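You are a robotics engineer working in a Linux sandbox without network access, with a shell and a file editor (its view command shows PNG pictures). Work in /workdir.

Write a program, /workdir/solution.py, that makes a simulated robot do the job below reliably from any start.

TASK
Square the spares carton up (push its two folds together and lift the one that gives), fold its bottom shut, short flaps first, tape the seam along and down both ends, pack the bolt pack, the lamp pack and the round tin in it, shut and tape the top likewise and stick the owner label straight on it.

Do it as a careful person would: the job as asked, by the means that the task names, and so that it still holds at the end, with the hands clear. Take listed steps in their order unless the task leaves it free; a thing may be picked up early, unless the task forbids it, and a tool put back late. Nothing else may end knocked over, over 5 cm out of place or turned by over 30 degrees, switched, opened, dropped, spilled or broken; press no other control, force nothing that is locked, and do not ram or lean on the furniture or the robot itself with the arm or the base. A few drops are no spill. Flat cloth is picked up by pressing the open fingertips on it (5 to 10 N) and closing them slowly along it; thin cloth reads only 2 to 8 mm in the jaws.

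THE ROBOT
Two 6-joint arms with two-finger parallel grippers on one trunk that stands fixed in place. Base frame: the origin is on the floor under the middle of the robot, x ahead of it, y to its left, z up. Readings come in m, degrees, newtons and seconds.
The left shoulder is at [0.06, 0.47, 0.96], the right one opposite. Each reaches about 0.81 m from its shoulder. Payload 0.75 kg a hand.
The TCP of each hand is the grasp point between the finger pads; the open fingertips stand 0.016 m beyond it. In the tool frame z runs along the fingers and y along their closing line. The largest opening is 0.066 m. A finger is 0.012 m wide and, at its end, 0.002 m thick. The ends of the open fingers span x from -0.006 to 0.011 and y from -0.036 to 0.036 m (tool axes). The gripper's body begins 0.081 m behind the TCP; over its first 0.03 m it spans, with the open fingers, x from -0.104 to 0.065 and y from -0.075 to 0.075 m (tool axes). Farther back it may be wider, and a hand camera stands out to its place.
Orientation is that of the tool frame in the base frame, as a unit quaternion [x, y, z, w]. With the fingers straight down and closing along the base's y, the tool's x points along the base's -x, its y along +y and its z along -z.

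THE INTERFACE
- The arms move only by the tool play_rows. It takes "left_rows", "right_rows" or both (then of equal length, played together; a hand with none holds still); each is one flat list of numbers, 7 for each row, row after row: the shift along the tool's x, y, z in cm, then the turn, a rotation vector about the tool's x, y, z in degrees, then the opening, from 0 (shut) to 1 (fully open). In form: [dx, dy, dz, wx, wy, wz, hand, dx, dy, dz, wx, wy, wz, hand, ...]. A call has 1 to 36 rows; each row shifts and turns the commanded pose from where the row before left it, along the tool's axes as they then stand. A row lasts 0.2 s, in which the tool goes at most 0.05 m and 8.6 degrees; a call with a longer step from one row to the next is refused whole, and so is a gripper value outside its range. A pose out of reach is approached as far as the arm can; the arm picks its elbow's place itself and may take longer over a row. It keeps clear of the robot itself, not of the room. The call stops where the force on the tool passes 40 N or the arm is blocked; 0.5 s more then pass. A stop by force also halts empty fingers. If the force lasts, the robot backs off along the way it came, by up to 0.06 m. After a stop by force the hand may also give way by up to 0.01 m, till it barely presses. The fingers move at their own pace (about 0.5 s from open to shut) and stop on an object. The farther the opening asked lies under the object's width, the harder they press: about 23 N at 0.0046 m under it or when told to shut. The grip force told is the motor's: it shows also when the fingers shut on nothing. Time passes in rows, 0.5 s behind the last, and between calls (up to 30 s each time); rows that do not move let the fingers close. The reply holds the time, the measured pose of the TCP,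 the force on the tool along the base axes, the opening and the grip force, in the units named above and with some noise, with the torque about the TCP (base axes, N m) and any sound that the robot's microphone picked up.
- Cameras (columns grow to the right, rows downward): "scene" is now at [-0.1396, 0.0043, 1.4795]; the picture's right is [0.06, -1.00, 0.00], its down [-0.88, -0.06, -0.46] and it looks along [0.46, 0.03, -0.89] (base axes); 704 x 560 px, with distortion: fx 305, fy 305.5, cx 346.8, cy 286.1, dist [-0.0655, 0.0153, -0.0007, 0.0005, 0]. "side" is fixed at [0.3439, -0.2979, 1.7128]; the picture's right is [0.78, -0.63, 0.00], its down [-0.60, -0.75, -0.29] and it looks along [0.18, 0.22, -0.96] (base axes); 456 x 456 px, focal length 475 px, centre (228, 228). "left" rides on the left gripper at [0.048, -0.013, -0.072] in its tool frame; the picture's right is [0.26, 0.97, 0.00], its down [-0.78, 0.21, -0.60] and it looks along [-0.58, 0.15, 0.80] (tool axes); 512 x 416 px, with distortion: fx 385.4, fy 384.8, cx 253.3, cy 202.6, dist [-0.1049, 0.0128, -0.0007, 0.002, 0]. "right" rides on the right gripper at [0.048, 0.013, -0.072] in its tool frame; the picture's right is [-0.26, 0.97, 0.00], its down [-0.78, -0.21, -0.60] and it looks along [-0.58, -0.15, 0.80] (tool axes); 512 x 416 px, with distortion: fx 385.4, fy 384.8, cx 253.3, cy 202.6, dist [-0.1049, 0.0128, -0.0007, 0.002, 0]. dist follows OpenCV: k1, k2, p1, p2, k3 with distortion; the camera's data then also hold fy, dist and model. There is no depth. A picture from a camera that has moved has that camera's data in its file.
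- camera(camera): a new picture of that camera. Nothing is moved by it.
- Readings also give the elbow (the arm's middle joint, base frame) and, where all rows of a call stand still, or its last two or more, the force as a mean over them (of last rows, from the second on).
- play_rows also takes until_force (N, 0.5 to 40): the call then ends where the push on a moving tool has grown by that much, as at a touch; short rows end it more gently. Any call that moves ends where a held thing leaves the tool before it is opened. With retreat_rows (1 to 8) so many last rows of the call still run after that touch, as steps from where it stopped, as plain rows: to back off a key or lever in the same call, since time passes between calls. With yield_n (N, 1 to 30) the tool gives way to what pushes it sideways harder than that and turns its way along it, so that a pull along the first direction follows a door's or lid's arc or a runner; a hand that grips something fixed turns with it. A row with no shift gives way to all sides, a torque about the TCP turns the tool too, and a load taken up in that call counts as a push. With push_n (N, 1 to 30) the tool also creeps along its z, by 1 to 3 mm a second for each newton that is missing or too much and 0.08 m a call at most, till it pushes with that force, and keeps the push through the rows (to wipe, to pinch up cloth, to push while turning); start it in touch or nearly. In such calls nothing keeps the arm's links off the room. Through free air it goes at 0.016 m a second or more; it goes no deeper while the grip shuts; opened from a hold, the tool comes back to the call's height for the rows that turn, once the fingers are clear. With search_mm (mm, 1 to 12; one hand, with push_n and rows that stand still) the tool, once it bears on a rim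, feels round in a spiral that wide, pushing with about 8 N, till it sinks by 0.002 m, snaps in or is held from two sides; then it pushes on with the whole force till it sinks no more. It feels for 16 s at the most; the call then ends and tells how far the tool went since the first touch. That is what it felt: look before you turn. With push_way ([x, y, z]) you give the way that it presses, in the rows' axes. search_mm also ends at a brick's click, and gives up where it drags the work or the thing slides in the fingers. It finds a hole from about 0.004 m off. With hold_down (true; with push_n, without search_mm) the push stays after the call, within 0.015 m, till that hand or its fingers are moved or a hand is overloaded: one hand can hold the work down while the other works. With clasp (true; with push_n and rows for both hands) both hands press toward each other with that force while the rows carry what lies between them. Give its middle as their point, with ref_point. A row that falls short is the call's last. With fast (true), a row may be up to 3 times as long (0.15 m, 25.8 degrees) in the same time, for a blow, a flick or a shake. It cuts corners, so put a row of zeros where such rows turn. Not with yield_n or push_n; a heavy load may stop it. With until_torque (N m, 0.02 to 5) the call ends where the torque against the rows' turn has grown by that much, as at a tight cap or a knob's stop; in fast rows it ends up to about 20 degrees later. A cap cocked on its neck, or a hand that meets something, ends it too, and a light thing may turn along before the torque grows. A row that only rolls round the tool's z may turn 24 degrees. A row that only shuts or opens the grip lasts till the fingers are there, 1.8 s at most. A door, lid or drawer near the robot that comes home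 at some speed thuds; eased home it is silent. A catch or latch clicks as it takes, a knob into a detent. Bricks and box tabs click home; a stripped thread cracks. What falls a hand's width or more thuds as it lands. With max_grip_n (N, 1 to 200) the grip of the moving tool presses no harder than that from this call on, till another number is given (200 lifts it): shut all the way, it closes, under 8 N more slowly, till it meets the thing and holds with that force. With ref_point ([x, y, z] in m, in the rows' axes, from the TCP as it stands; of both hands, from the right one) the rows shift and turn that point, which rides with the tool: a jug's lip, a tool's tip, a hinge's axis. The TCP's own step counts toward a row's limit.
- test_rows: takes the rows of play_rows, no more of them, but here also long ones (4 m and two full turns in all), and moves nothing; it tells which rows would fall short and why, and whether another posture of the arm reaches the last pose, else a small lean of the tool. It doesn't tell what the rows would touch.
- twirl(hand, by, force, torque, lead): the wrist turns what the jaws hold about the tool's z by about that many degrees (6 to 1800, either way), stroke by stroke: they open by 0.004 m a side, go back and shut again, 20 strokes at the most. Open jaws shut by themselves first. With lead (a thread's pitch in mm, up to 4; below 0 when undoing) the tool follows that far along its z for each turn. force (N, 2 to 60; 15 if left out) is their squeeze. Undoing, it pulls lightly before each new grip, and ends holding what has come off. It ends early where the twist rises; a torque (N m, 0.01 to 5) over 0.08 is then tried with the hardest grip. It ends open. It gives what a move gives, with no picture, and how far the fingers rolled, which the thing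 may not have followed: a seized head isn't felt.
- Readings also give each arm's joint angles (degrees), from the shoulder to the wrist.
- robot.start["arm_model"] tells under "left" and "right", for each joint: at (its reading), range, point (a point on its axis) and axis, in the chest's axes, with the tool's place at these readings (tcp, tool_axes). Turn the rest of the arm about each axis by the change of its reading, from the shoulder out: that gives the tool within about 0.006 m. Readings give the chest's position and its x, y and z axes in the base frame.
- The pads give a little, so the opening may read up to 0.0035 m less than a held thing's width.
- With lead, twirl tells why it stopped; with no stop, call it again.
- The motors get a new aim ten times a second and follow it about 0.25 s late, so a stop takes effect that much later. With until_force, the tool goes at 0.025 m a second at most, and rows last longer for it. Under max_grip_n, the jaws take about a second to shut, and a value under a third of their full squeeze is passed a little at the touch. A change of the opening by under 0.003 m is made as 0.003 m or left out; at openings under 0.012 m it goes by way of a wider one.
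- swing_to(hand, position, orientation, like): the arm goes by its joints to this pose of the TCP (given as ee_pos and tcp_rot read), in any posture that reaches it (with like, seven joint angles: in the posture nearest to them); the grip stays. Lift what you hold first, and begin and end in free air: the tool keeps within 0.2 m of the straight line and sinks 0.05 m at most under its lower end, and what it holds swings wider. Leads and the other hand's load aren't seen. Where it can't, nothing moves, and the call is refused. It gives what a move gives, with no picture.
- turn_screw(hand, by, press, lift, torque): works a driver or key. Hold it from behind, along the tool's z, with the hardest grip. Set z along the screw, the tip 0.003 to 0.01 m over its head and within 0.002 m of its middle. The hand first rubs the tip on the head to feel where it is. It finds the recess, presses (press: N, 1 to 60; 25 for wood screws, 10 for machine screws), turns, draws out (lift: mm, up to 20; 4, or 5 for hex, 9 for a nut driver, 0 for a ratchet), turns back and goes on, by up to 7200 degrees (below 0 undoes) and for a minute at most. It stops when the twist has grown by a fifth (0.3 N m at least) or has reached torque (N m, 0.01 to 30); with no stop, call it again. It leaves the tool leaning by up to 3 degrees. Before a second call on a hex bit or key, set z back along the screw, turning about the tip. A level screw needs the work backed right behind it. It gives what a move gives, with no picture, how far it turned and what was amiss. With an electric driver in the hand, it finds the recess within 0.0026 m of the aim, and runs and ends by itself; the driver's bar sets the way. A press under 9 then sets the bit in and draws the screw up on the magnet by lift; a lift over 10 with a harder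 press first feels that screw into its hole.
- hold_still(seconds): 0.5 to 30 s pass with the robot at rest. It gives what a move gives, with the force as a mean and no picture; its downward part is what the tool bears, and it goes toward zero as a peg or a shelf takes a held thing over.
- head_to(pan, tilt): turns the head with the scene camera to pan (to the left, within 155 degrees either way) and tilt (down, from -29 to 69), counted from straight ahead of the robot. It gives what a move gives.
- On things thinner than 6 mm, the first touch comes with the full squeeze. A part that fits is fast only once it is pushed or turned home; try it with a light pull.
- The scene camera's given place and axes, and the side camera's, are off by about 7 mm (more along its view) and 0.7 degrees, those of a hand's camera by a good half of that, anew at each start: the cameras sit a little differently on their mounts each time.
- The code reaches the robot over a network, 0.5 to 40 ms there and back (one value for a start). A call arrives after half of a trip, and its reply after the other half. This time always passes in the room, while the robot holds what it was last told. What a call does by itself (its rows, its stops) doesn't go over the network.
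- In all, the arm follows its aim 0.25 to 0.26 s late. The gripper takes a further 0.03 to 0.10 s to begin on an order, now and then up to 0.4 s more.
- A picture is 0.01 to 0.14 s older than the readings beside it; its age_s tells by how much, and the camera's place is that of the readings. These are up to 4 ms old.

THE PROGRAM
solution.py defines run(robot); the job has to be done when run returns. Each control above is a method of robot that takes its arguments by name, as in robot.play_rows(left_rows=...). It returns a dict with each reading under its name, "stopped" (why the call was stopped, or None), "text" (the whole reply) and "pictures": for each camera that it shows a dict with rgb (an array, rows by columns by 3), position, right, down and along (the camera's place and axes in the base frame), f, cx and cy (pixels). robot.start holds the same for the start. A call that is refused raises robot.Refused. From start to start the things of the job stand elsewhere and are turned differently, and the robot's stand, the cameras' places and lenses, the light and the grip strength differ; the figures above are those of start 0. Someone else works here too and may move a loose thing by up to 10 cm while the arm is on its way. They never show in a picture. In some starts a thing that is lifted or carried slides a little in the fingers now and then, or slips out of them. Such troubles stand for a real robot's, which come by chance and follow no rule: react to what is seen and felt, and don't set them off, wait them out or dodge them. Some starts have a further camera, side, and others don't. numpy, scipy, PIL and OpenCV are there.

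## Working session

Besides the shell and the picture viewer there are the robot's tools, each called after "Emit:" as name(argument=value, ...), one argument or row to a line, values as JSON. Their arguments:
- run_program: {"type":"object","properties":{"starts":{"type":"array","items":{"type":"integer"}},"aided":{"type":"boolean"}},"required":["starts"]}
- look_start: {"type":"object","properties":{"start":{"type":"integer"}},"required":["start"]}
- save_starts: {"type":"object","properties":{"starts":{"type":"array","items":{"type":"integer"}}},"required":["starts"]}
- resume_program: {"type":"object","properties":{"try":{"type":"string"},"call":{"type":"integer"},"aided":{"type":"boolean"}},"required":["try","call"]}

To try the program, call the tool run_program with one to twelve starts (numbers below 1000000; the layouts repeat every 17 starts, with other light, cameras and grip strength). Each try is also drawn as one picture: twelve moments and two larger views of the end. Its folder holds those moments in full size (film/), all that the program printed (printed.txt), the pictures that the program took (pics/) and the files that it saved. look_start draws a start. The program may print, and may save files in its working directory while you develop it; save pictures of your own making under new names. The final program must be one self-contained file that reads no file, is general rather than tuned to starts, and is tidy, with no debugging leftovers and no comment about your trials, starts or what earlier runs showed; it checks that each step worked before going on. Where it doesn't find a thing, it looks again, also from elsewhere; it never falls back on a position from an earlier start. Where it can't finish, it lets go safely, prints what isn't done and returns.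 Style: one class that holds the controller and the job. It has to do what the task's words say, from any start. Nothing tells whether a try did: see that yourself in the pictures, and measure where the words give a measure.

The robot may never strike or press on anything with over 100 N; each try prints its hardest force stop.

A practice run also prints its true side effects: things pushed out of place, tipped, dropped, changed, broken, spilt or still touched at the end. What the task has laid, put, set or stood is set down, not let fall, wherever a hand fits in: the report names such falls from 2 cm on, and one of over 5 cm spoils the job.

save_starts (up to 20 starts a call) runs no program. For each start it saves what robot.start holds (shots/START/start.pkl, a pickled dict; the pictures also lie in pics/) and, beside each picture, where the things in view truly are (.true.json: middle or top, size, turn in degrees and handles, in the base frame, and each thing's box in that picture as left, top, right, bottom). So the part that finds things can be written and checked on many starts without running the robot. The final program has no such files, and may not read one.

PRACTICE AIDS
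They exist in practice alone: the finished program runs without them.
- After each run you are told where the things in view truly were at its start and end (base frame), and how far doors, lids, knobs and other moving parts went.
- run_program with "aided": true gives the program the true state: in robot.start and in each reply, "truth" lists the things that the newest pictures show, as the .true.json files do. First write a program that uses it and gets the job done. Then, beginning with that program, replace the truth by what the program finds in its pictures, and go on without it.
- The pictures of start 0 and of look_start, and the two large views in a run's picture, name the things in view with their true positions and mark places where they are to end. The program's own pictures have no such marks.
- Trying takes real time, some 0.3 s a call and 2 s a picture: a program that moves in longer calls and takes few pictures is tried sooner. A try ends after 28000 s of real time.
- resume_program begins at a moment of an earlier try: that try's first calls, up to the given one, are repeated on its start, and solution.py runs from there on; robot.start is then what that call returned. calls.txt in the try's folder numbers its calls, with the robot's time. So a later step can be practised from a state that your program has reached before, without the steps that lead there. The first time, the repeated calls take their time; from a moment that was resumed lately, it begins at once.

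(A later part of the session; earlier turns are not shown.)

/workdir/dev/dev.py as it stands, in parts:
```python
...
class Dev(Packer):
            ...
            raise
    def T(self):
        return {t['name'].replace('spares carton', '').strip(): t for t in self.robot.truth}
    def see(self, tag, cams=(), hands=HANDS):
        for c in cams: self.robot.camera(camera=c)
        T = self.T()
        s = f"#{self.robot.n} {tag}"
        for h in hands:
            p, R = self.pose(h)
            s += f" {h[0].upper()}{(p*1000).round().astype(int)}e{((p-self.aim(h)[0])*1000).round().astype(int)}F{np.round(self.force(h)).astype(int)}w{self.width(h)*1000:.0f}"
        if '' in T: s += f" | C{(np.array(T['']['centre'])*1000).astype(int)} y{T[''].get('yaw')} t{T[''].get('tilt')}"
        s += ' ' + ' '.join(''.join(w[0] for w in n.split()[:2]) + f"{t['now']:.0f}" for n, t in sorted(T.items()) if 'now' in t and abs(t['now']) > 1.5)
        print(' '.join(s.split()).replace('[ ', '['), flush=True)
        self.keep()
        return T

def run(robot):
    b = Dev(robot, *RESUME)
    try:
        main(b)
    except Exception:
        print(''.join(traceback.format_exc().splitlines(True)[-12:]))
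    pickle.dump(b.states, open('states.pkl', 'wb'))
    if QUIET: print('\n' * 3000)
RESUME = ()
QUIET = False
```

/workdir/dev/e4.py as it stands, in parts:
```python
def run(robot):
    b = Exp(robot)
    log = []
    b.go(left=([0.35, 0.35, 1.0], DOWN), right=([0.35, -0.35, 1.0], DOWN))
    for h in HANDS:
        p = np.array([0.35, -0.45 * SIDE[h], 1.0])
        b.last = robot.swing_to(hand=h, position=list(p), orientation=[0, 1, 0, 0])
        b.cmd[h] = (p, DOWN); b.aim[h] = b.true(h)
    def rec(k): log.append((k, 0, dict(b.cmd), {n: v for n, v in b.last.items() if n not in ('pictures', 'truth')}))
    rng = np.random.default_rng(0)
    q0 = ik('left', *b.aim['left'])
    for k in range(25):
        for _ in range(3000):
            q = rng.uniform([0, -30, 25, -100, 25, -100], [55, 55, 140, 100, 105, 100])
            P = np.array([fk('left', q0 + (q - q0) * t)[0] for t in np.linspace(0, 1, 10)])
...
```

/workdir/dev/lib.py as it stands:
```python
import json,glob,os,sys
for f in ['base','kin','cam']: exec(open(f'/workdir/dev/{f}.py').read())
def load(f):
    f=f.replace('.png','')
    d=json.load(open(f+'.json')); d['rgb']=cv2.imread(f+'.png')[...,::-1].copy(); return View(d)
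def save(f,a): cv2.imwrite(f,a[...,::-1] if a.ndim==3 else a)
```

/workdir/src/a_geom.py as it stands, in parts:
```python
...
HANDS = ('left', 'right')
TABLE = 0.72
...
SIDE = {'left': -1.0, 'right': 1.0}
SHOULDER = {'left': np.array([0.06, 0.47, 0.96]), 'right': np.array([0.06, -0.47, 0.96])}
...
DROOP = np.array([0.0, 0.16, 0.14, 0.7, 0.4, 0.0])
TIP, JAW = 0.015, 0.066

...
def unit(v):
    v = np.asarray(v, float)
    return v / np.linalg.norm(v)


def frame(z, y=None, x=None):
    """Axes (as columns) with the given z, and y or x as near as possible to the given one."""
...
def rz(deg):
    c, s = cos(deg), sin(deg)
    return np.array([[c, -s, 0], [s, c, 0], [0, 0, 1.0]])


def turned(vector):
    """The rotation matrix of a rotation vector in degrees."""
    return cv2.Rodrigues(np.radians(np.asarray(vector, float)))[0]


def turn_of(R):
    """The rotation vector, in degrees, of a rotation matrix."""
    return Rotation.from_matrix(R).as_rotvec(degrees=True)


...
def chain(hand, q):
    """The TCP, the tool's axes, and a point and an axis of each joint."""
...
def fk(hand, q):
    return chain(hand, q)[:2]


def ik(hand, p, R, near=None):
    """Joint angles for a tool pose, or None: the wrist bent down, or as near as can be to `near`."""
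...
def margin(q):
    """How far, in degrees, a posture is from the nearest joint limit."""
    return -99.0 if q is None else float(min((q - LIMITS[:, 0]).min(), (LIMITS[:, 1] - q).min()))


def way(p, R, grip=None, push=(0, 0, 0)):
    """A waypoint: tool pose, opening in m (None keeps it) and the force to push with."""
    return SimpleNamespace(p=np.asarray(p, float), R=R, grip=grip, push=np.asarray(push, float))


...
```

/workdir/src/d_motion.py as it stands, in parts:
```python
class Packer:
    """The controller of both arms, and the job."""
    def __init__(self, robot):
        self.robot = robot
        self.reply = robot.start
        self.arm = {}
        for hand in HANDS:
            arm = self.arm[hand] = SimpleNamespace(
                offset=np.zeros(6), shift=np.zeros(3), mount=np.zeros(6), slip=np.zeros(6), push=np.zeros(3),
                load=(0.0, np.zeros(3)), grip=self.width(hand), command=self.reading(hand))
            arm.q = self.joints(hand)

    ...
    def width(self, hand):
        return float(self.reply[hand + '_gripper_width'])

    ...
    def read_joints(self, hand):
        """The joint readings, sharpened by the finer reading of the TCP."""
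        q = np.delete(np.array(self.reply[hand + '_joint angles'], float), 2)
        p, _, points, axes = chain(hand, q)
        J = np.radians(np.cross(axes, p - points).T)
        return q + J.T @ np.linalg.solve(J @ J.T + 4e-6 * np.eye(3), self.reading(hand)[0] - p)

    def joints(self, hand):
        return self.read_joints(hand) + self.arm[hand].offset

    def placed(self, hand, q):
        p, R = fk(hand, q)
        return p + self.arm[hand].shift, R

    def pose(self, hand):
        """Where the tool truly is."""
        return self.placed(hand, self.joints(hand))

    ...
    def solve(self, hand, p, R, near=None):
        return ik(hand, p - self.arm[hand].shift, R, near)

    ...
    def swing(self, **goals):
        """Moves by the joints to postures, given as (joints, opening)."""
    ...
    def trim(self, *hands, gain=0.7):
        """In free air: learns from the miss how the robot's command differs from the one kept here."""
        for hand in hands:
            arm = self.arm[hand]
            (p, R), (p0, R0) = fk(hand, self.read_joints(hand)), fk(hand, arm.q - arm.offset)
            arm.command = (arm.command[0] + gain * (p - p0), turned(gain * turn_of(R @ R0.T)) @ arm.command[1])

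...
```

```bash
cd /workdir; cat > dev/ba4.py <<'E'
exec(open('/workdir/dev/lib.py').read())
from scipy.optimize import least_squares
for s in [0,1,6]:
  out=pickle.load(open(f'runs/003_start{s}/ba.pkl','rb'))
  for h in ('left','right'):
    O=[o for o in out if o['d']['cam']==h and o['n']>200]
    for o in O:
        l=o['d']['last']; pt=np.array(l[h+'_ee_pos']); q=np.delete(l[h+'_joint angles'],2); pf,Rt=fk(h,q)
        Rq=Rot.from_quat(l[h+'_tcp_rot']).as_matrix()
        o['q']=q; o['c']=Rq.T@(o['p0']-pt); o['C']=Rq.T@o['R0']; o['dp']=pt-pf; o['dr']=Rot.from_matrix(Rt.T@Rq).as_rotvec(degrees=True); o['qi']=ik(h,pt,Rq)
    c=np.mean([o['c'] for o in O],0); C=Rot.from_matrix([o['C'] for o in O]).mean().as_matrix()
    print(s,h,'fk-vs-read',(np.std([o['dp'] for o in O],0)*1000).round(2),np.std([o['dr'] for o in O],0).round(2),'qi-q',np.mean([o['qi']-o['q'] for o in O],0).round(2),'c',c,(np.std([o['c'] for o in O],0)*1000).round(2))
    def res(x,sig,key,ret=False):
        r=[]
        for o in O:
            q=o[key]; p,R=fk(h,q+x[:6]+x[18:24]*np.radians(q-[30,15,95,0,75,0])); G=Rot.from_rotvec(np.radians(x[12:15])).as_matrix()
            p=G@(p-SHOULDER[h])+SHOULDER[h]+x[15:18]/1000;R=G@R
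            pc=p+R@(c+x[6:9]/1000); Rc=R@Rot.from_rotvec(np.radians(x[9:12])).as_matrix()@C
            r.append(np.r_[(o['p']-pc)*1000,cv2.Rodrigues(o['R']@Rc.T)[0].ravel()*57.3*6])
        if ret: return np.array(r)
        return np.r_[np.ravel(r),x/sig]
    line=''
    for key in ('q','qi'):
      for name,tilt,gain in [('plain',.001,.001),('tilt',.5,.001),('gain',.001,1)]:
        sig=np.r_[[3]*6,[5]*3,[.4]*3,tilt,tilt,.5,20,20,5,[gain]*6]
        x=least_squares(res,np.zeros(24),args=(sig,key),max_nfev=6,method='lm' if 0 else 'trf',x_scale=sig).x
        line+=f' {key}-{name} {res(x,sig,key,True).std():.2f}'
    print('   ',line,x[18:].round(2))
E
timeout 300 python3 dev/ba4.py
```

```text
0 left fk-vs-read [0.23 0.24 0.27] [0.06 0.05 0.05] qi-q [-0.   -0.02  0.01  0.01 -0.04  0.04] c [ 0.0489 -0.013  -0.0735] [0.54 0.63 0.39]
     q-plain 0.36 q-tilt 0.33 q-gain 0.31 qi-plain 0.35 qi-tilt 0.33 qi-gain 0.31 [0.1  0.22 0.22 0.01 0.11 0.01]
0 right fk-vs-read [0.23 0.24 0.2 ] [0.07 0.07 0.05] qi-q [-0.01 -0.01  0.01  0.01 -0.02  0.04] c [ 0.048   0.0126 -0.0721] [0.26 0.33 0.22]
     q-plain 0.64 q-tilt 0.54 q-gain 0.56 qi-plain 0.65 qi-tilt 0.55 qi-gain 0.57 [ 0.1   0.21  0.15 -0.18  0.07  0.04]
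1 left fk-vs-read [0.14 0.26 0.29] [0.06 0.05 0.06] qi-q [ 0.   -0.02  0.02 -0.01 -0.06  0.07] c [ 0.0491 -0.0132 -0.0725] [0.6  0.83 0.43]
     q-plain 0.43 q-tilt 0.35 q-gain 0.40 qi-plain 0.41 qi-tilt 0.34 qi-gain 0.39 [ 0.11  0.13  0.05 -0.06  0.01  0.02]
1 right fk-vs-read [0.21 0.27 0.26] [0.06 0.06 0.06] qi-q [-0.   -0.02  0.    0.01 -0.02  0.04] c [ 0.0482  0.0126 -0.0722] [0.33 0.39 0.25]
     q-plain 0.62 q-tilt 0.52 q-gain 0.59 qi-plain 0.67 qi-tilt 0.57 qi-gain 0.63 [0.14 0.21 0.11 0.04 0.11 0.05]
6 left fk-vs-read [0.18 0.24 0.27] [0.06 0.06 0.07] qi-q [-0.   -0.01 -0.01 -0.   -0.04  0.07] c [ 0.0485 -0.0132 -0.0732] [0.69 1.02 0.47]
     q-plain 0.50 q-tilt 0.47 q-gain 0.47 qi-plain 0.49 qi-tilt 0.44 qi-gain 0.45 [-0.13 -0.17 -0.17  0.12  0.01 -0.05]
6 right fk-vs-read [0.2  0.22 0.28] [0.06 0.06 0.06] qi-q [ 0.   -0.01  0.02  0.02 -0.04  0.03] c [ 0.0481  0.0125 -0.0722] [0.34 0.34 0.3 ]
     q-plain 0.72 q-tilt 0.68 q-gain 0.62 qi-plain 0.73 qi-tilt 0.70 qi-gain 0.62 [-0.32 -0.46 -0.37  0.11 -0.04 -0.04]
```

```bash
cd /workdir; sed -i 's/^TIP, JAW = 0.015/TIP, JAW = 0.016/' src/a_geom.py; cat > src/b_camera.py <<'E'
# ------------------------------------------------------------------- cameras

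def mounted(hand, error=np.zeros(6)):
    """Place and axes of a hand's camera in the tool frame."""
    s = SIDE[hand]
    axes = frame([-0.5772, -0.1531 * s, 0.8021], y=[-0.7752, -0.2062 * s, -0.5972])
    return np.array([0.0485, 0.0128 * s, -0.0725]) + error[:3], turned(error[3:]) @ axes


def looking(hand, eye, target, up):
    """The tool pose whose camera looks from the eye at the target, the picture's bottom toward `up`."""
    c, C = mounted(hand)
    R = frame(np.subtract(target, eye), y=up) @ C.T
    return way(eye - R @ c, R)


def view_of(picture):
    u, _, vt = np.linalg.svd(np.column_stack([picture['right'], picture['down'], picture['along']]))
    K = np.array([[picture['f'], 0, picture['cx']], [0, picture.get('fy', picture['f']), picture['cy']], [0, 0, 1.0]])
    return SimpleNamespace(rgb=np.ascontiguousarray(picture['rgb']), p=np.array(picture['position'], float), R=u @ vt,
                           K=K, dist=np.array(picture.get('dist', np.zeros(5)), float),
                           free=np.ones(picture['rgb'].shape[:2], np.uint8))


def project(view, points):
    c = (np.asarray(points, float) - view.p) @ view.R
    depth = np.maximum(c[..., 2], 1e-3)
    x, y = c[..., 0] / depth, c[..., 1] / depth
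    k1, k2, p1, p2, k3 = view.dist
    r2 = np.minimum(x * x + y * y, 2.5)
    k = 1 + r2 * (k1 + r2 * (k2 + r2 * k3))
    xs, ys = np.clip(x, -2, 2), np.clip(y, -2, 2)
    u = x * k + 2 * p1 * xs * ys + p2 * (r2 + 2 * xs * xs)
    v = y * k + p1 * (r2 + 2 * ys * ys) + 2 * p2 * xs * ys
    return np.stack([u * view.K[0, 0] + view.K[0, 2], v * view.K[1, 1] + view.K[1, 2]], -1)


def rays(view, pixels):
    flat = cv2.undistortPointsIter(np.asarray(pixels, float).reshape(-1, 1, 2), view.K, view.dist, None, None,
                                   (3, 20, 1e-6))[:, 0]
    return np.column_stack([flat, np.ones(len(flat))]) @ view.R.T


def on_level(view, pixels, z):
    d = rays(view, pixels)
    return view.p + d * ((z - view.p[2]) / np.minimum(d[:, 2], -1e-3))[:, None]


def sample(image, pixels):
    """Bilinear samples of an image, zero outside it."""
    flat = np.clip(np.asarray(pixels, np.float32), -9, 9999).reshape(-1, 2)
    padded = np.resize(flat, (-(-len(flat) // 512), 512, 2))
    values = cv2.remap(image, padded[..., 0], padded[..., 1], cv2.INTER_LINEAR)
    return values.reshape(-1, *image.shape[2:])[:len(flat)].reshape(*np.shape(pixels)[:-1], *image.shape[2:])


def level_grid(x0, x1, y0, y1, z, step):
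    return np.stack(np.broadcast_arrays(np.arange(x1, x0, -step)[:, None], np.arange(y1, y0, -step)[None], z), -1)


def finger_points(opening):
    """The corners of both fingers in the tool frame."""
    one = np.array([[x, y, z] for z, xs, ys in ((TIP, (-0.002, 0.009), (0, 0.002)),
                                               (-0.036, (-0.023, 0.026), (0.003, 0.025)),
                                               (-0.055, (-0.028, 0.030), (0.004, 0.027)),
                                               (-0.078, (-0.021, 0.021), (0.006, 0.027)))
                    for x in xs for y in ys]) + [0, opening / 2, 0]
    return one, one * [1, -1, 1]


def outline_mask(view, points, grow=0):
    """The picture of the convex body with these corners."""
    mask = np.zeros(view.free.shape, np.uint8)
    points = np.asarray(points)
    t = np.linspace(0, 1, 9)[:, None, None, None]
    dense = (points[:, None] * t + points[None] * (1 - t)).reshape(-1, 3)
    dense = dense[(dense - view.p) @ view.R[:, 2] > 0.004]
    if len(dense) > 2:
        hull = cv2.convexHull(np.clip(project(view, dense), -5000, 5000).round().astype(np.int32))
        cv2.fillConvexPoly(mask, hull, 1)
        if grow:
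            cv2.polylines(mask, [hull], True, 1, 2 * grow)
    return mask


def grain(view, grid, fine, coarse):
    """The table's mottling as seen from above, and where the bare table shows."""
    pixels = project(view, grid)
    rgb = sample(view.rgb, pixels).astype(np.float32)
    soft = cv2.GaussianBlur(rgb, (0, 0), 2 * fine)
    top = soft.max(2)
    seen = (sample(view.free * 255, pixels) > 250) & (top - soft.min(2) < 0.3 * top + 4)
    seen &= (grid - view.p) @ -Z > 0.4 * np.linalg.norm(grid - view.p, axis=-1)
    if seen.any():
        seen &= top < 1.9 * np.median(top[seen])
    level = np.log(rgb.mean(2) + 8)

    def blur(sigma):
        weight = seen.astype(np.float32)
        return cv2.GaussianBlur(level * weight, (0, 0), sigma) / (cv2.GaussianBlur(weight, (0, 0), sigma) + 1e-3)

    return (blur(fine) - blur(coarse)) * seen, seen.astype(np.uint8)


def table_matches(views):
    """Spots of the table seen in two views: the views' numbers and the rays in each camera's axes."""
    step = 0.0015
    grid = level_grid(0.18, 0.98, -0.7, 0.7, TABLE, step)
    sift, found = cv2.SIFT_create(1200, contrastThreshold=0.02), []
    for view in views:
        texture, seen = grain(view, grid, 0.7, 14)
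        keys, codes = sift.detectAndCompute(np.clip(128 + 450 * texture, 0, 255).astype(np.uint8),
                                            cv2.erode(seen, np.ones((9, 9))))
        at = np.array([key.pt for key in keys]).reshape(-1, 2)
        spots = grid[0, 0] - step * np.column_stack([at[:, 1], at[:, 0], np.zeros(len(at))])
        found.append((spots[:, :2].astype(np.float32), (spots - view.p) @ view.R, codes))
    matcher, matches = cv2.BFMatcher(), []
    for i, (spots_i, rays_i, codes_i) in enumerate(found):
        for j, (spots_j, rays_j, codes_j) in enumerate(found[:i]):
            if min(len(spots_i), len(spots_j)) < 20:
                continue
            near = ((np.abs(spots_i[:, None, 0] - spots_j[None, :, 0]) < 0.11)
                    & (np.abs(spots_i[:, None, 1] - spots_j[None, :, 1]) < 0.11)).astype(np.uint8)
            pairs = np.array([(m[0].queryIdx, m[0].trainIdx) for m in matcher.knnMatch(codes_i, codes_j, 2, mask=near)
                              if len(m) == 2 and m[0].distance < 0.75 * m[1].distance])
            if len(pairs) < 14:
                continue
            H, inliers = cv2.findHomography(spots_i[pairs[:, 0]], spots_j[pairs[:, 1]], cv2.RANSAC, 0.0012)
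            if H is not None and inliers.sum() >= 14:
                pairs = pairs[inliers.ravel() > 0]
                matches += [(i, j, rays_i[a], rays_j[b]) for a, b in pairs[::-(-len(pairs) // 40)]]
    return [np.array(column) for column in zip(*matches)]


E
cat > dev/lib2.py <<'E'
import json,glob,os,sys,pickle,time
for f in sorted(glob.glob('/workdir/src/[a-c]*.py')): exec(compile(open(f).read(),f,'exec'))
np.set_printoptions(precision=4, suppress=True, linewidth=200)
def save(f,a): cv2.imwrite(f,a[...,::-1] if a.ndim==3 else a)
E
cat > dev/pick.py <<'E'
exec(open('/workdir/dev/lib2.py').read())
rng=np.random.default_rng(0); h='left'; C=[]
for _ in range(20000):
    tgt=np.array([rng.uniform(0.42,0.62),rng.uniform(0.0,0.42),.72]); eye=np.array([rng.uniform(.25,.52),rng.uniform(.12,.55),rng.uniform(1.02,1.14)])
    if unit(tgt-eye)[2]>-0.8: continue
    w=looking(h,eye,tgt,rz(rng.uniform(0,360))@X); q=ik(h,w.p,w.R)
    if margin(q)<12 or q[4]<25 or abs(q[3])>85 or abs(q[5])>125 or w.p[1]<0.17 or w.p[2]<.96 or w.p[0]>.52: continue
    C.append((q.round(),tgt,eye))
C=C[:300]
def cam(h,q,x):
    p,R=fk(h,q+x[:6]); c,K=mounted(h,np.r_[x[6:9]/1000,x[9:12]]); W=rz(x[17])
    return W@(p+R@c+x[12:15]/1000)+np.r_[x[15:17],0]/1000,W@R@K
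def jac(q):
    out=[]
    for k,h in enumerate(HANDS):
        p0,R0=cam(h,q,np.zeros(18)); J=np.array([np.r_[(p-p0)*1000/.5,turn_of(R@R0.T)/.07] for p,R in (cam(h,q,e*.01) for e in np.eye(18))]).T*100
        F=np.zeros((6,33));F[:,15*k:15*k+15]=J[:,:15];F[:,30:]=J[:,15:]; out.append(F)
    F=np.vstack(out); return F.T@F
I=np.array([jac(c[0]) for c in C]); I0=np.diag(1/np.r_[[2]*6,[4]*3,[.4]*3,1,1,3,[2]*6,[4]*3,[.4]*3,1,1,3,99,99,9]**2)
T=[]
for q in ([45,35,80,-30,60,-40],[50,20,90,-60,60,30],[30,25,100,0,60,30],[40,30,110,-80,50,100]):
    p,R,pts,ax=chain('left',np.array(q,float)); J=np.zeros((3,33)); J[:,:6]=np.radians(np.cross(ax,p-pts).T)*1000; J[:,12:15]=np.eye(3); T.append(J)
T=np.vstack(T)
cost=lambda S: np.sqrt(np.trace(T@np.linalg.solve(I0+I[S].sum(0),T.T))/4)+0.05*max(0,3-sum(C[k][1][1]<.1 for k in S))
S=list(range(8))
for it in range(3):
    for k in range(8): S[k]=min((c for c in range(len(C)) if c not in S or c==S[k]),key=lambda c:cost(S[:k]+[c]+S[k+1:]))
import itertools
home=np.array([5,-25,120,0,85,5])
best=min(itertools.permutations(S),key=lambda P:sum(abs(a-b).max() for a,b in zip([home]+[C[k][0] for k in P],[C[k][0] for k in P]+[home])))
print(cost(S)); prev=home
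for k in best:
    P=np.array([fk(h,prev+(C[k][0]-prev)*t)[0] for t in np.linspace(0,1,20)]); prev=C[k][0]
    print(list(C[k][0].astype(int).tolist()),C[k][1].round(2),C[k][2].round(2),P.min(0).round(2),P.max(0).round(2))
E
timeout 200 python3 dev/pick.py
```

```text
1.3340375561059319
[58, -17, 136, -75, 41, -60] [0.48 0.09 0.72] [0.32 0.28 1.09] [0.29 0.24 1.01] [0.37 0.45 1.03]
[53, -35, 139, -48, 47, -79] [0.42 0.13 0.72] [0.29 0.35 1.11] [0.31 0.24 1.02] [0.35 0.31 1.04]
[54, 44, 60, -59, 108, -73] [0.55 0.32 0.72] [0.44 0.16 1.05] [0.31 0.19 0.98] [0.46 0.31 1.06]
[23, 39, 50, 26, 109, -18] [0.51 0.02 0.72] [0.45 0.25 1.07] [0.45 0.19 0.94] [0.46 0.23 0.99]
[6, 30, 75, 62, 96, 26] [0.53 0.04 0.72] [0.48 0.3  1.1 ] [0.46 0.21 0.99] [0.49 0.25 1.03]
[29, 25, 58, 7, 98, 108] [0.43 0.41 0.72] [0.47 0.17 1.12] [0.46 0.22 1.02] [0.49 0.25 1.05]
[32, 18, 68, -1, 85, 121] [0.46 0.41 0.72] [0.47 0.17 1.13] [0.46 0.22 1.05] [0.47 0.22 1.05]
[-60, -31, 161, 80, 69, 54] [0.44 0.42 0.72] [0.26 0.55 1.06] [0.3  0.22 0.98] [0.47 0.52 1.05]
```

```bash
cd /workdir; python3 - <<'E'
s=open('src/a_geom.py').read()
s=s.replace("TIP, JAW = 0.016, 0.066\n","""TIP, JAW = 0.016, 0.066
PARKED = np.array([0.0, -25.0, 115.0, 0.0, 88.0, 0.0])
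SURVEY = np.array([[58, -17, 136, -75, 41, -60], [45, -20, 120, -40, 55, -79], [54, 44, 60, -59, 108, -73],
                   [23, 39, 50, 26, 109, -18], [6, 30, 75, 62, 96, 26], [29, 25, 58, 7, 98, 108],
                   [35, 15, 80, 0, 100, 60], [-12, 12, 95, 50, 80, 30], [8, 15, 80, -10, 100, 0]], float)
""")
open('src/a_geom.py','w').write(s)
E
cat > src/e_see.py <<'E'
    # ----------------------------------------------------------- calibration

    def look(self, camera):
        """A new picture, with the camera's true place and the robot's own parts masked."""
        view = view_of(self.robot.camera(camera=camera)['pictures'][camera])
        view.camera = camera
        if camera == 'scene':
            self.mask_arms(view)
        else:
            view.read, view.opening = self.read_joints(camera), self.width(camera)
            self.place_camera(view)
            self.mask_arms(view)
        return view

    def camera_pose(self, hand, read):
        p, R = self.placed(hand, read + self.arm[hand].offset)
        c, C = mounted(hand, self.arm[hand].mount)
        return p + R @ c, R @ C

    def place_camera(self, view):
        view.p, view.R = self.camera_pose(view.camera, view.read)

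    def arm_parts(self, hand, q, opening):
        """The arm as convex bodies, the fingers first."""
        p, R, points, axes = chain(hand, q)
        p, points = p + self.arm[hand].shift, points + self.arm[hand].shift
        parts = [p + corners @ R.T for corners in (*finger_points(opening), *HAND_BLOCKS)]
        for a, b in ((points[3], points[2]), (points[2], points[1])):
            axes = frame(b - a, y=rz(SIDE[hand] * q[0]) @ Y)
            parts.append(a + block((-0.04, 0.04), (-0.04, 0.04), (-0.03, np.linalg.norm(b - a) + 0.03)) @ axes.T)
        return parts

    def mask_arms(self, view):
        if view.camera == 'scene' and self.head is not None:
            view.p, view.R = self.head
        for hand in HANDS:
            parts = self.arm_parts(hand, self.joints(hand), self.width(hand))
            own = hand == view.camera
            for corners in parts[:2] if own else parts:
                grow = (30 if self.head is None else 9) if own else 2 if view.camera == 'scene' else 6
                view.free &= 1 - outline_mask(view, corners, grow)

    def park(self, *hands):
        self.swing(**{hand: (PARKED, None) for hand in hands})
        self.trim(*hands, gain=0.5)

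    def survey(self):
        """Looks the table over with both hands, and works out where the hands and cameras truly are."""
        self.reply = self.robot.head_to(pan=0, tilt=50)
        self.park(*HANDS)
        scene, views = self.look('scene'), []
        for q in SURVEY:
            self.swing(left=(q, JAW), right=(q, JAW))
            self.trim(*HANDS, gain=0.3)
            views += [self.look(hand) for hand in HANDS]
        self.park(*HANDS)
        self.calibrate_arms(views)
        self.calibrate_head(scene, views)
        return scene, views

    def calibrate_arms(self, views):
        first, second, ray1, ray2 = table_matches(views)
        spread = np.tile([1, 0.5, 0.5, 3, 3, 3, 0.005, 0.005, 0.005, 0.3, 0.3, 0.3, 0.001, 0.001, 0.002], 2)
        aims = {hand: self.arm[hand].q - self.arm[hand].offset for hand in HANDS}

        def misfit(x):
            for hand, values in zip(HANDS, np.split(x * spread, 2)):
                self.arm[hand].offset, self.arm[hand].mount, self.arm[hand].shift = np.split(values, [6, 12])
            p, R = (np.array(a) for a in zip(*(self.camera_pose(view.camera, view.read) for view in views)))

            def spot(k, ray):
                d = np.einsum('nij,nj->ni', R[k], ray)
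                return (p[k] + d * ((TABLE - p[k, 2]) / d[:, 2])[:, None])[:, :2]

            return np.concatenate([(spot(first, ray1) - spot(second, ray2)).ravel() / 0.002, x])

        x = np.zeros(len(spread))
        for scale in (10.0, 0.5):
            x = least_squares(misfit, x, loss='soft_l1', f_scale=scale, max_nfev=12).x
        miss = 0.002 * np.median(np.abs(misfit(x)))
        if miss > 0.0015:
            raise RuntimeError('the hand cameras disagree about the table')
        for hand in HANDS:
            self.arm[hand].q = aims[hand] + self.arm[hand].offset
        for view in views:
            self.place_camera(view)
        return miss, len(first)

    def calibrate_head(self, scene, views):
        """Fits the scene camera to the table as the hand cameras saw it."""
        step, half = 0.002, 22
        grid = level_grid(0.12, 1.05, -0.75, 0.75, TABLE, step)
        textures, seen = (np.sum(a, 0, dtype=np.float32) for a in zip(*(grain(v, grid, 1.4, 10) for v in views)))
        known = textures / np.maximum(seen, 1)
        p, R = scene.p, scene.R
        spread = np.array([0.008, 0.008, 0.008, 0.7, 0.7, 0.7])
        for reach in (22, 3):
            texture, bare = grain(scene, grid, 0.8, 10)
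            spots, pixels = [], []
            edge = half + reach
            for i in range(edge, grid.shape[0] - edge, 18):
                for j in range(edge, grid.shape[1] - edge, 18):
                    patch = np.s_[i - half:i + half + 1, j - half:j + half + 1]
                    if ((seen[patch] > 0) & (bare[patch] > 0)).mean() < 0.85:
                        continue
                    score = cv2.matchTemplate(texture[i - edge:i + edge + 1, j - edge:j + edge + 1], known[patch],
                                              cv2.TM_CCOEFF_NORMED)
                    a, b = np.unravel_index(score.argmax(), score.shape)
                    if score[a, b] > 0.55 and 0 < min(a, b) and max(a, b) < 2 * reach:
                        shift = np.array([a + peak(*score[a - 1:a + 2, b]), b + peak(*score[a, b - 1:b + 2]), reach])
                        spots.append(grid[i, j])
                        pixels.append(project(scene, grid[i, j] - step * (shift - reach)))
            if len(spots) < 20:
                raise RuntimeError('the scene camera does not show enough of the table')
            spots, pixels = np.array(spots), np.array(pixels)

            def misfit(x, keep):
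                scene.p, scene.R = p + (x * spread)[:3], turned((x * spread)[3:]) @ R
                return np.concatenate([(project(scene, spots[keep]) - pixels[keep]).ravel() / 0.3, x])

            x, keep, every = np.zeros(6), np.ones(len(spots), bool), slice(None)
            for limit in (4.0, 1.5, 1.0):
                x = least_squares(misfit, x, loss='soft_l1', f_scale=0.7, args=(keep,), max_nfev=30).x
                miss = np.linalg.norm(misfit(x, every)[:-6].reshape(-1, 2), axis=1)
                keep = miss < max(limit, np.median(miss))
        self.head = (scene.p, scene.R)
        return x * spread, keep.sum(), len(keep), np.median(miss) * 0.3

E
python3 - <<'E'
s=open('/workdir/src/b_camera.py').read()
s=s.replace('''def outline_mask(''','''def block(xs, ys, zs):
    return np.array([[x, y, z] for x in xs for y in ys for z in zs], float)


HAND_BLOCKS = (block((-0.024, 0.024), (-0.075, 0.075), (-0.102, -0.078)),
               block((0.024, 0.066), (-0.022, 0.022), (-0.097, -0.074)),
               block((-0.106, -0.035), (-0.025, 0.025), (-0.150, -0.098)),
               block((-0.035, 0.028), (-0.035, 0.035), (-0.215, -0.100)))


def peak(a, b, c):
    """Where the parabola through three neighbouring values tops, from the middle one."""
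    return 0.5 * (a - c) / np.minimum(a - 2 * b + c, -1e-9)


def outline_mask(''')
open('/workdir/src/b_camera.py','w').write(s)
s=open('/workdir/src/d_motion.py').read()
s=s.replace("        self.arm = {}\n","        self.head = None\n        self.arm = {}\n")
open('/workdir/src/d_motion.py','w').write(s)
s=open('/workdir/dev/dev.py').read()
s=s.replace("    def T(self):","""    def look(self, camera):
        v = Packer.look(self, camera)
        v.truth, v.n = self.T(), self.robot.n
        v.tools = {h: self.pose(h) for h in HANDS}
        self._views = getattr(self, '_views', []) + [v]
        return v
    def T(self):""").replace("for c in cams: self.robot.camera(camera=c)","for c in cams: self.robot.camera(camera=c) if c == 'side' else self.look(c)")
s=s.replace("    if QUIET:","    b.keep(); pickle.dump(b.states, open('states.pkl', 'wb'))\n    pickle.dump(getattr(b, '_views', []), open('views.pkl', 'wb'))\n    if QUIET:")
open('/workdir/dev/dev.py','w').write(s)
E
cat > dev/e6.py <<'E'
def main(b):
    for n in ('calibrate_arms', 'calibrate_head'):
        def f(*a, n=n):
            t = time.time(); print(n, getattr(Packer, n)(*a), round(time.time() - t))
        setattr(Dev, n, f)
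    b.survey()
    for h in HANDS: print(b.arm[h].offset.round(2), b.arm[h].mount, b.arm[h].shift)
    b.see('end', ['scene'])
E
./mk dev/e6.py
```

```text
(no output)
```

Emit:
run_program(
  starts=[1,4],
  aided=true,
)

```text
start 1: the program ran to its end; ended at 40 s after 32 calls; force stops 0; side effects: none; picture: runs/011_start1/film.png
truly, at the start (base frame, m): spares carton middle [0.445, 0.05, 0.722], turned -90.0 degrees; bolt pack middle [0.424, 0.384, 0.737], turned -80.0 degrees; spares carton inside top [0.4, 0.05, 0.808], turned -90.0 degrees; lamp pack middle [0.333, -0.32, 0.74], turned -93.0 degrees; round tin middle [0.318, 0.305, 0.735], turned -167.0 degrees; owner label middle [0.485, 0.265, 0.795], turned -90.0 degrees; spares carton back bottom flap middle [0.351, -0.12, 0.732], turned to 0.0 degrees (shut 90.0, open 0.0); label feeder middle [0.511, 0.265, 0.757], turned -90.0 degrees; spares carton left bottom flap middle [0.355, 0.085, 0.729], turned to 0.0 degrees (shut 90.0, open 0.0); spares carton left wall middle [0.445, 0.085, 0.729], turned to 2.0 degrees (shut 90.0, open 0.0); spares carton front bottom flap middle [0.351, 0.05, 0.722], turned to 0.0 degrees (shut 90.0, open 0.0); spares carton back wall middle [0.445, -0.12, 0.732], turned to 178.0 degrees (shut 90.0, open 0.0); spares carton left top flap middle [0.535, 0.085, 0.729], turned to 0.0 degrees (shut 90.0, open 0.0); spares carton front top flap middle [0.539, 0.05, 0.722], turned to 0.0 degrees (shut 90.0, open 0.0); spares carton back top flap middle [0.539, -0.12, 0.732], turned to 0.0 degrees (shut 90.0, open 0.0)
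truly, at the end (base frame, m): bolt pack middle [0.424, 0.384, 0.737], turned -80.0 degrees; spares carton inside top [0.4, 0.05, 0.808], turned -90.0 degrees; lamp pack middle [0.333, -0.32, 0.74], turned -93.0 degrees; round tin middle [0.318, 0.305, 0.735], turned -167.0 degrees; owner label middle [0.485, 0.265, 0.795], turned -90.0 degrees; red tape gun middle [0.519, -0.371, 0.749], turned 10.0 degrees; label feeder middle [0.511, 0.265, 0.757], turned -90.0 degrees
truly, parts that move: spares carton back bottom flap turns from 90 (shut) to 0 (open) degrees: 0 at the start, 0 to 0 on the way, 0 at the end; spares carton left bottom flap turns from 90 (shut) to 0 (open) degrees: 0 at the start, 0 to 0 on the way, 0 at the end; spares carton left wall turns from 90 (shut) to 0 (open) degrees: 2 at the start, 2 to 2 on the way, 2 at the end; spares carton front bottom flap turns from 90 (shut) to 0 (open) degrees: 0 at the start, 0 to 0 on the way, 0 at the end; spares carton back wall turns from 90 (shut) to 0 (open) degrees: 178 at the start, 178 to 178 on the way, 178 at the end; spares carton left top flap turns from 90 (shut) to 0 (open) degrees: 0 at the start, 0 to 0 on the way, 0 at the end; spares carton front top flap turns from 90 (shut) to 0 (open) degrees: 0 at the start, 0 to 0 on the way, 0 at the end; spares carton back top flap turns from 90 (shut) to 0 (open) degrees: 0 at the start, 0 to 0 on the way, 0 at the end
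calibrate_arms (np.float64(0.00047678033944470455), 1652) 6
calibrate_head (array([-0.0038, -0.0025,  0.0039, -0.5471,  0.3408, -0.5918]), np.int64(230), 287, np.float64(0.1334858334618391)) 2
[ 1.76  0.14  0.01 -2.81 -2.1  -0.63] [-0.0065  0.0019  0.0019  0.0087 -0.2172  0.0034] [-0.      0.0012  0.    ]
[-0.22  0.31  0.07 -1.08  1.26 -1.25] [ 0.0032 -0.0005 -0.0049 -0.1113  0.2023 -0.0065] [ 0.     -0.0012  0.0035]
#32 end L[303 474 1057]e[1 0 0]F[5 -1 3]w66 R[292 -475 1060]e[2 1 1]F[5 1 3]w66

start 4: the program ran to its end; ended at 42 s after 32 calls; force stops 0; side effects: none; picture: runs/011_start4/film.png
truly, at the start (base frame, m): spares carton middle [0.472, 0.027, 0.722], turned -96.0 degrees; bolt pack middle [0.464, 0.27, 0.737], turned -111.0 degrees; spares carton inside top [0.428, 0.032, 0.808], turned -96.0 degrees; lamp pack middle [0.375, -0.337, 0.74], turned -84.0 degrees; round tin middle [0.466, 0.425, 0.735], turned -114.0 degrees; owner label middle [0.61, 0.249, 0.795], turned -96.0 degrees; spares carton left bottom flap middle [0.387, 0.072, 0.729], turned to 0.0 degrees (shut 90.0, open 0.0); spares carton left wall middle [0.476, 0.062, 0.729], turned to 2.0 degrees (shut 90.0, open 0.0); spares carton front bottom flap middle [0.379, 0.037, 0.722], turned to 0.0 degrees (shut 90.0, open 0.0); label feeder middle [0.635, 0.247, 0.757], turned -96.0 degrees; spares carton back bottom flap middle [0.361, -0.132, 0.732], turned to 0.0 degrees (shut 90.0, open 0.0); spares carton right bottom flap middle [0.361, -0.167, 0.725], turned to -0.0 degrees (shut 90.0, open 0.0); spares carton left top flap middle [0.565, 0.052, 0.729], turned to 0.0 degrees (shut 90.0, open 0.0); spares carton back wall middle [0.454, -0.142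, 0.732], turned to 178.0 degrees (shut 90.0, open 0.0); spares carton front top flap middle [0.566, 0.017, 0.722], turned to 0.0 degrees (shut 90.0, open 0.0); spares carton back top flap middle [0.547, -0.152, 0.732], turned to 0.0 degrees (shut 90.0, open 0.0)
truly, at the end (base frame, m): spares carton middle [0.472, 0.027, 0.722], turned -96.0 degrees; bolt pack middle [0.464, 0.27, 0.737], turned -111.0 degrees; spares carton inside top [0.428, 0.032, 0.808], turned -96.0 degrees; lamp pack middle [0.375, -0.337, 0.74], turned -84.0 degrees; round tin middle [0.466, 0.425, 0.735], turned -114.0 degrees; owner label middle [0.61, 0.249, 0.795], turned -96.0 degrees; red tape gun middle [0.565, -0.376, 0.749], turned -3.0 degrees
truly, parts that move: spares carton left bottom flap turns from 90 (shut) to 0 (open) degrees: 0 at the start, 0 to 0 on the way, 0 at the end; spares carton left wall turns from 90 (shut) to 0 (open) degrees: 2 at the start, 2 to 2 on the way, 2 at the end; spares carton front bottom flap turns from 90 (shut) to 0 (open) degrees: 0 at the start, 0 to 0 on the way, 0 at the end; spares carton back bottom flap turns from 90 (shut) to 0 (open) degrees: 0 at the start, 0 to 0 on the way, 0 at the end; spares carton right bottom flap turns from 90 (shut) to 0 (open) degrees: -0 at the start, -0 to -0 on the way, -0 at the end; spares carton left top flap turns from 90 (shut) to 0 (open) degrees: 0 at the start, 0 to 0 on the way, 0 at the end; spares carton back wall turns from 90 (shut) to 0 (open) degrees: 178 at the start, 178 to 178 on the way, 178 at the end; spares carton front top flap turns from 90 (shut) to 0 (open) degrees: 0 at the start, 0 to 0 on the way, 0 at the end
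calibrate_arms (np.float64(0.0005461596335780139), 1494) 7
calibrate_head (array([ 0.0042, -0.0117,  0.0025, -0.387 , -0.281 , -0.0571]), np.int64(187), 271, np.float64(0.21136946462387332)) 2
[ 0.7  -0.2  -0.04 -1.45  0.04 -0.43] [-0.0002  0.0005  0.0023 -0.0743 -0.1577  0.0028] [-0.0001  0.0018 -0.0022]
[-1.21 -0.05  0.57  3.77 -1.01 -2.22] [ 0.0012  0.0015 -0.0032 -0.2279 -0.1751 -0.0155] [ 0.0001 -0.0018  0.0044]
#32 end L[293 473 1054]e[-1 -1 -2]F[5 0 4]w66 R[296 -463 1059]e[0 1 0]F[4 2 3]w66 | C[472 27 722] y-96.0 t0
```

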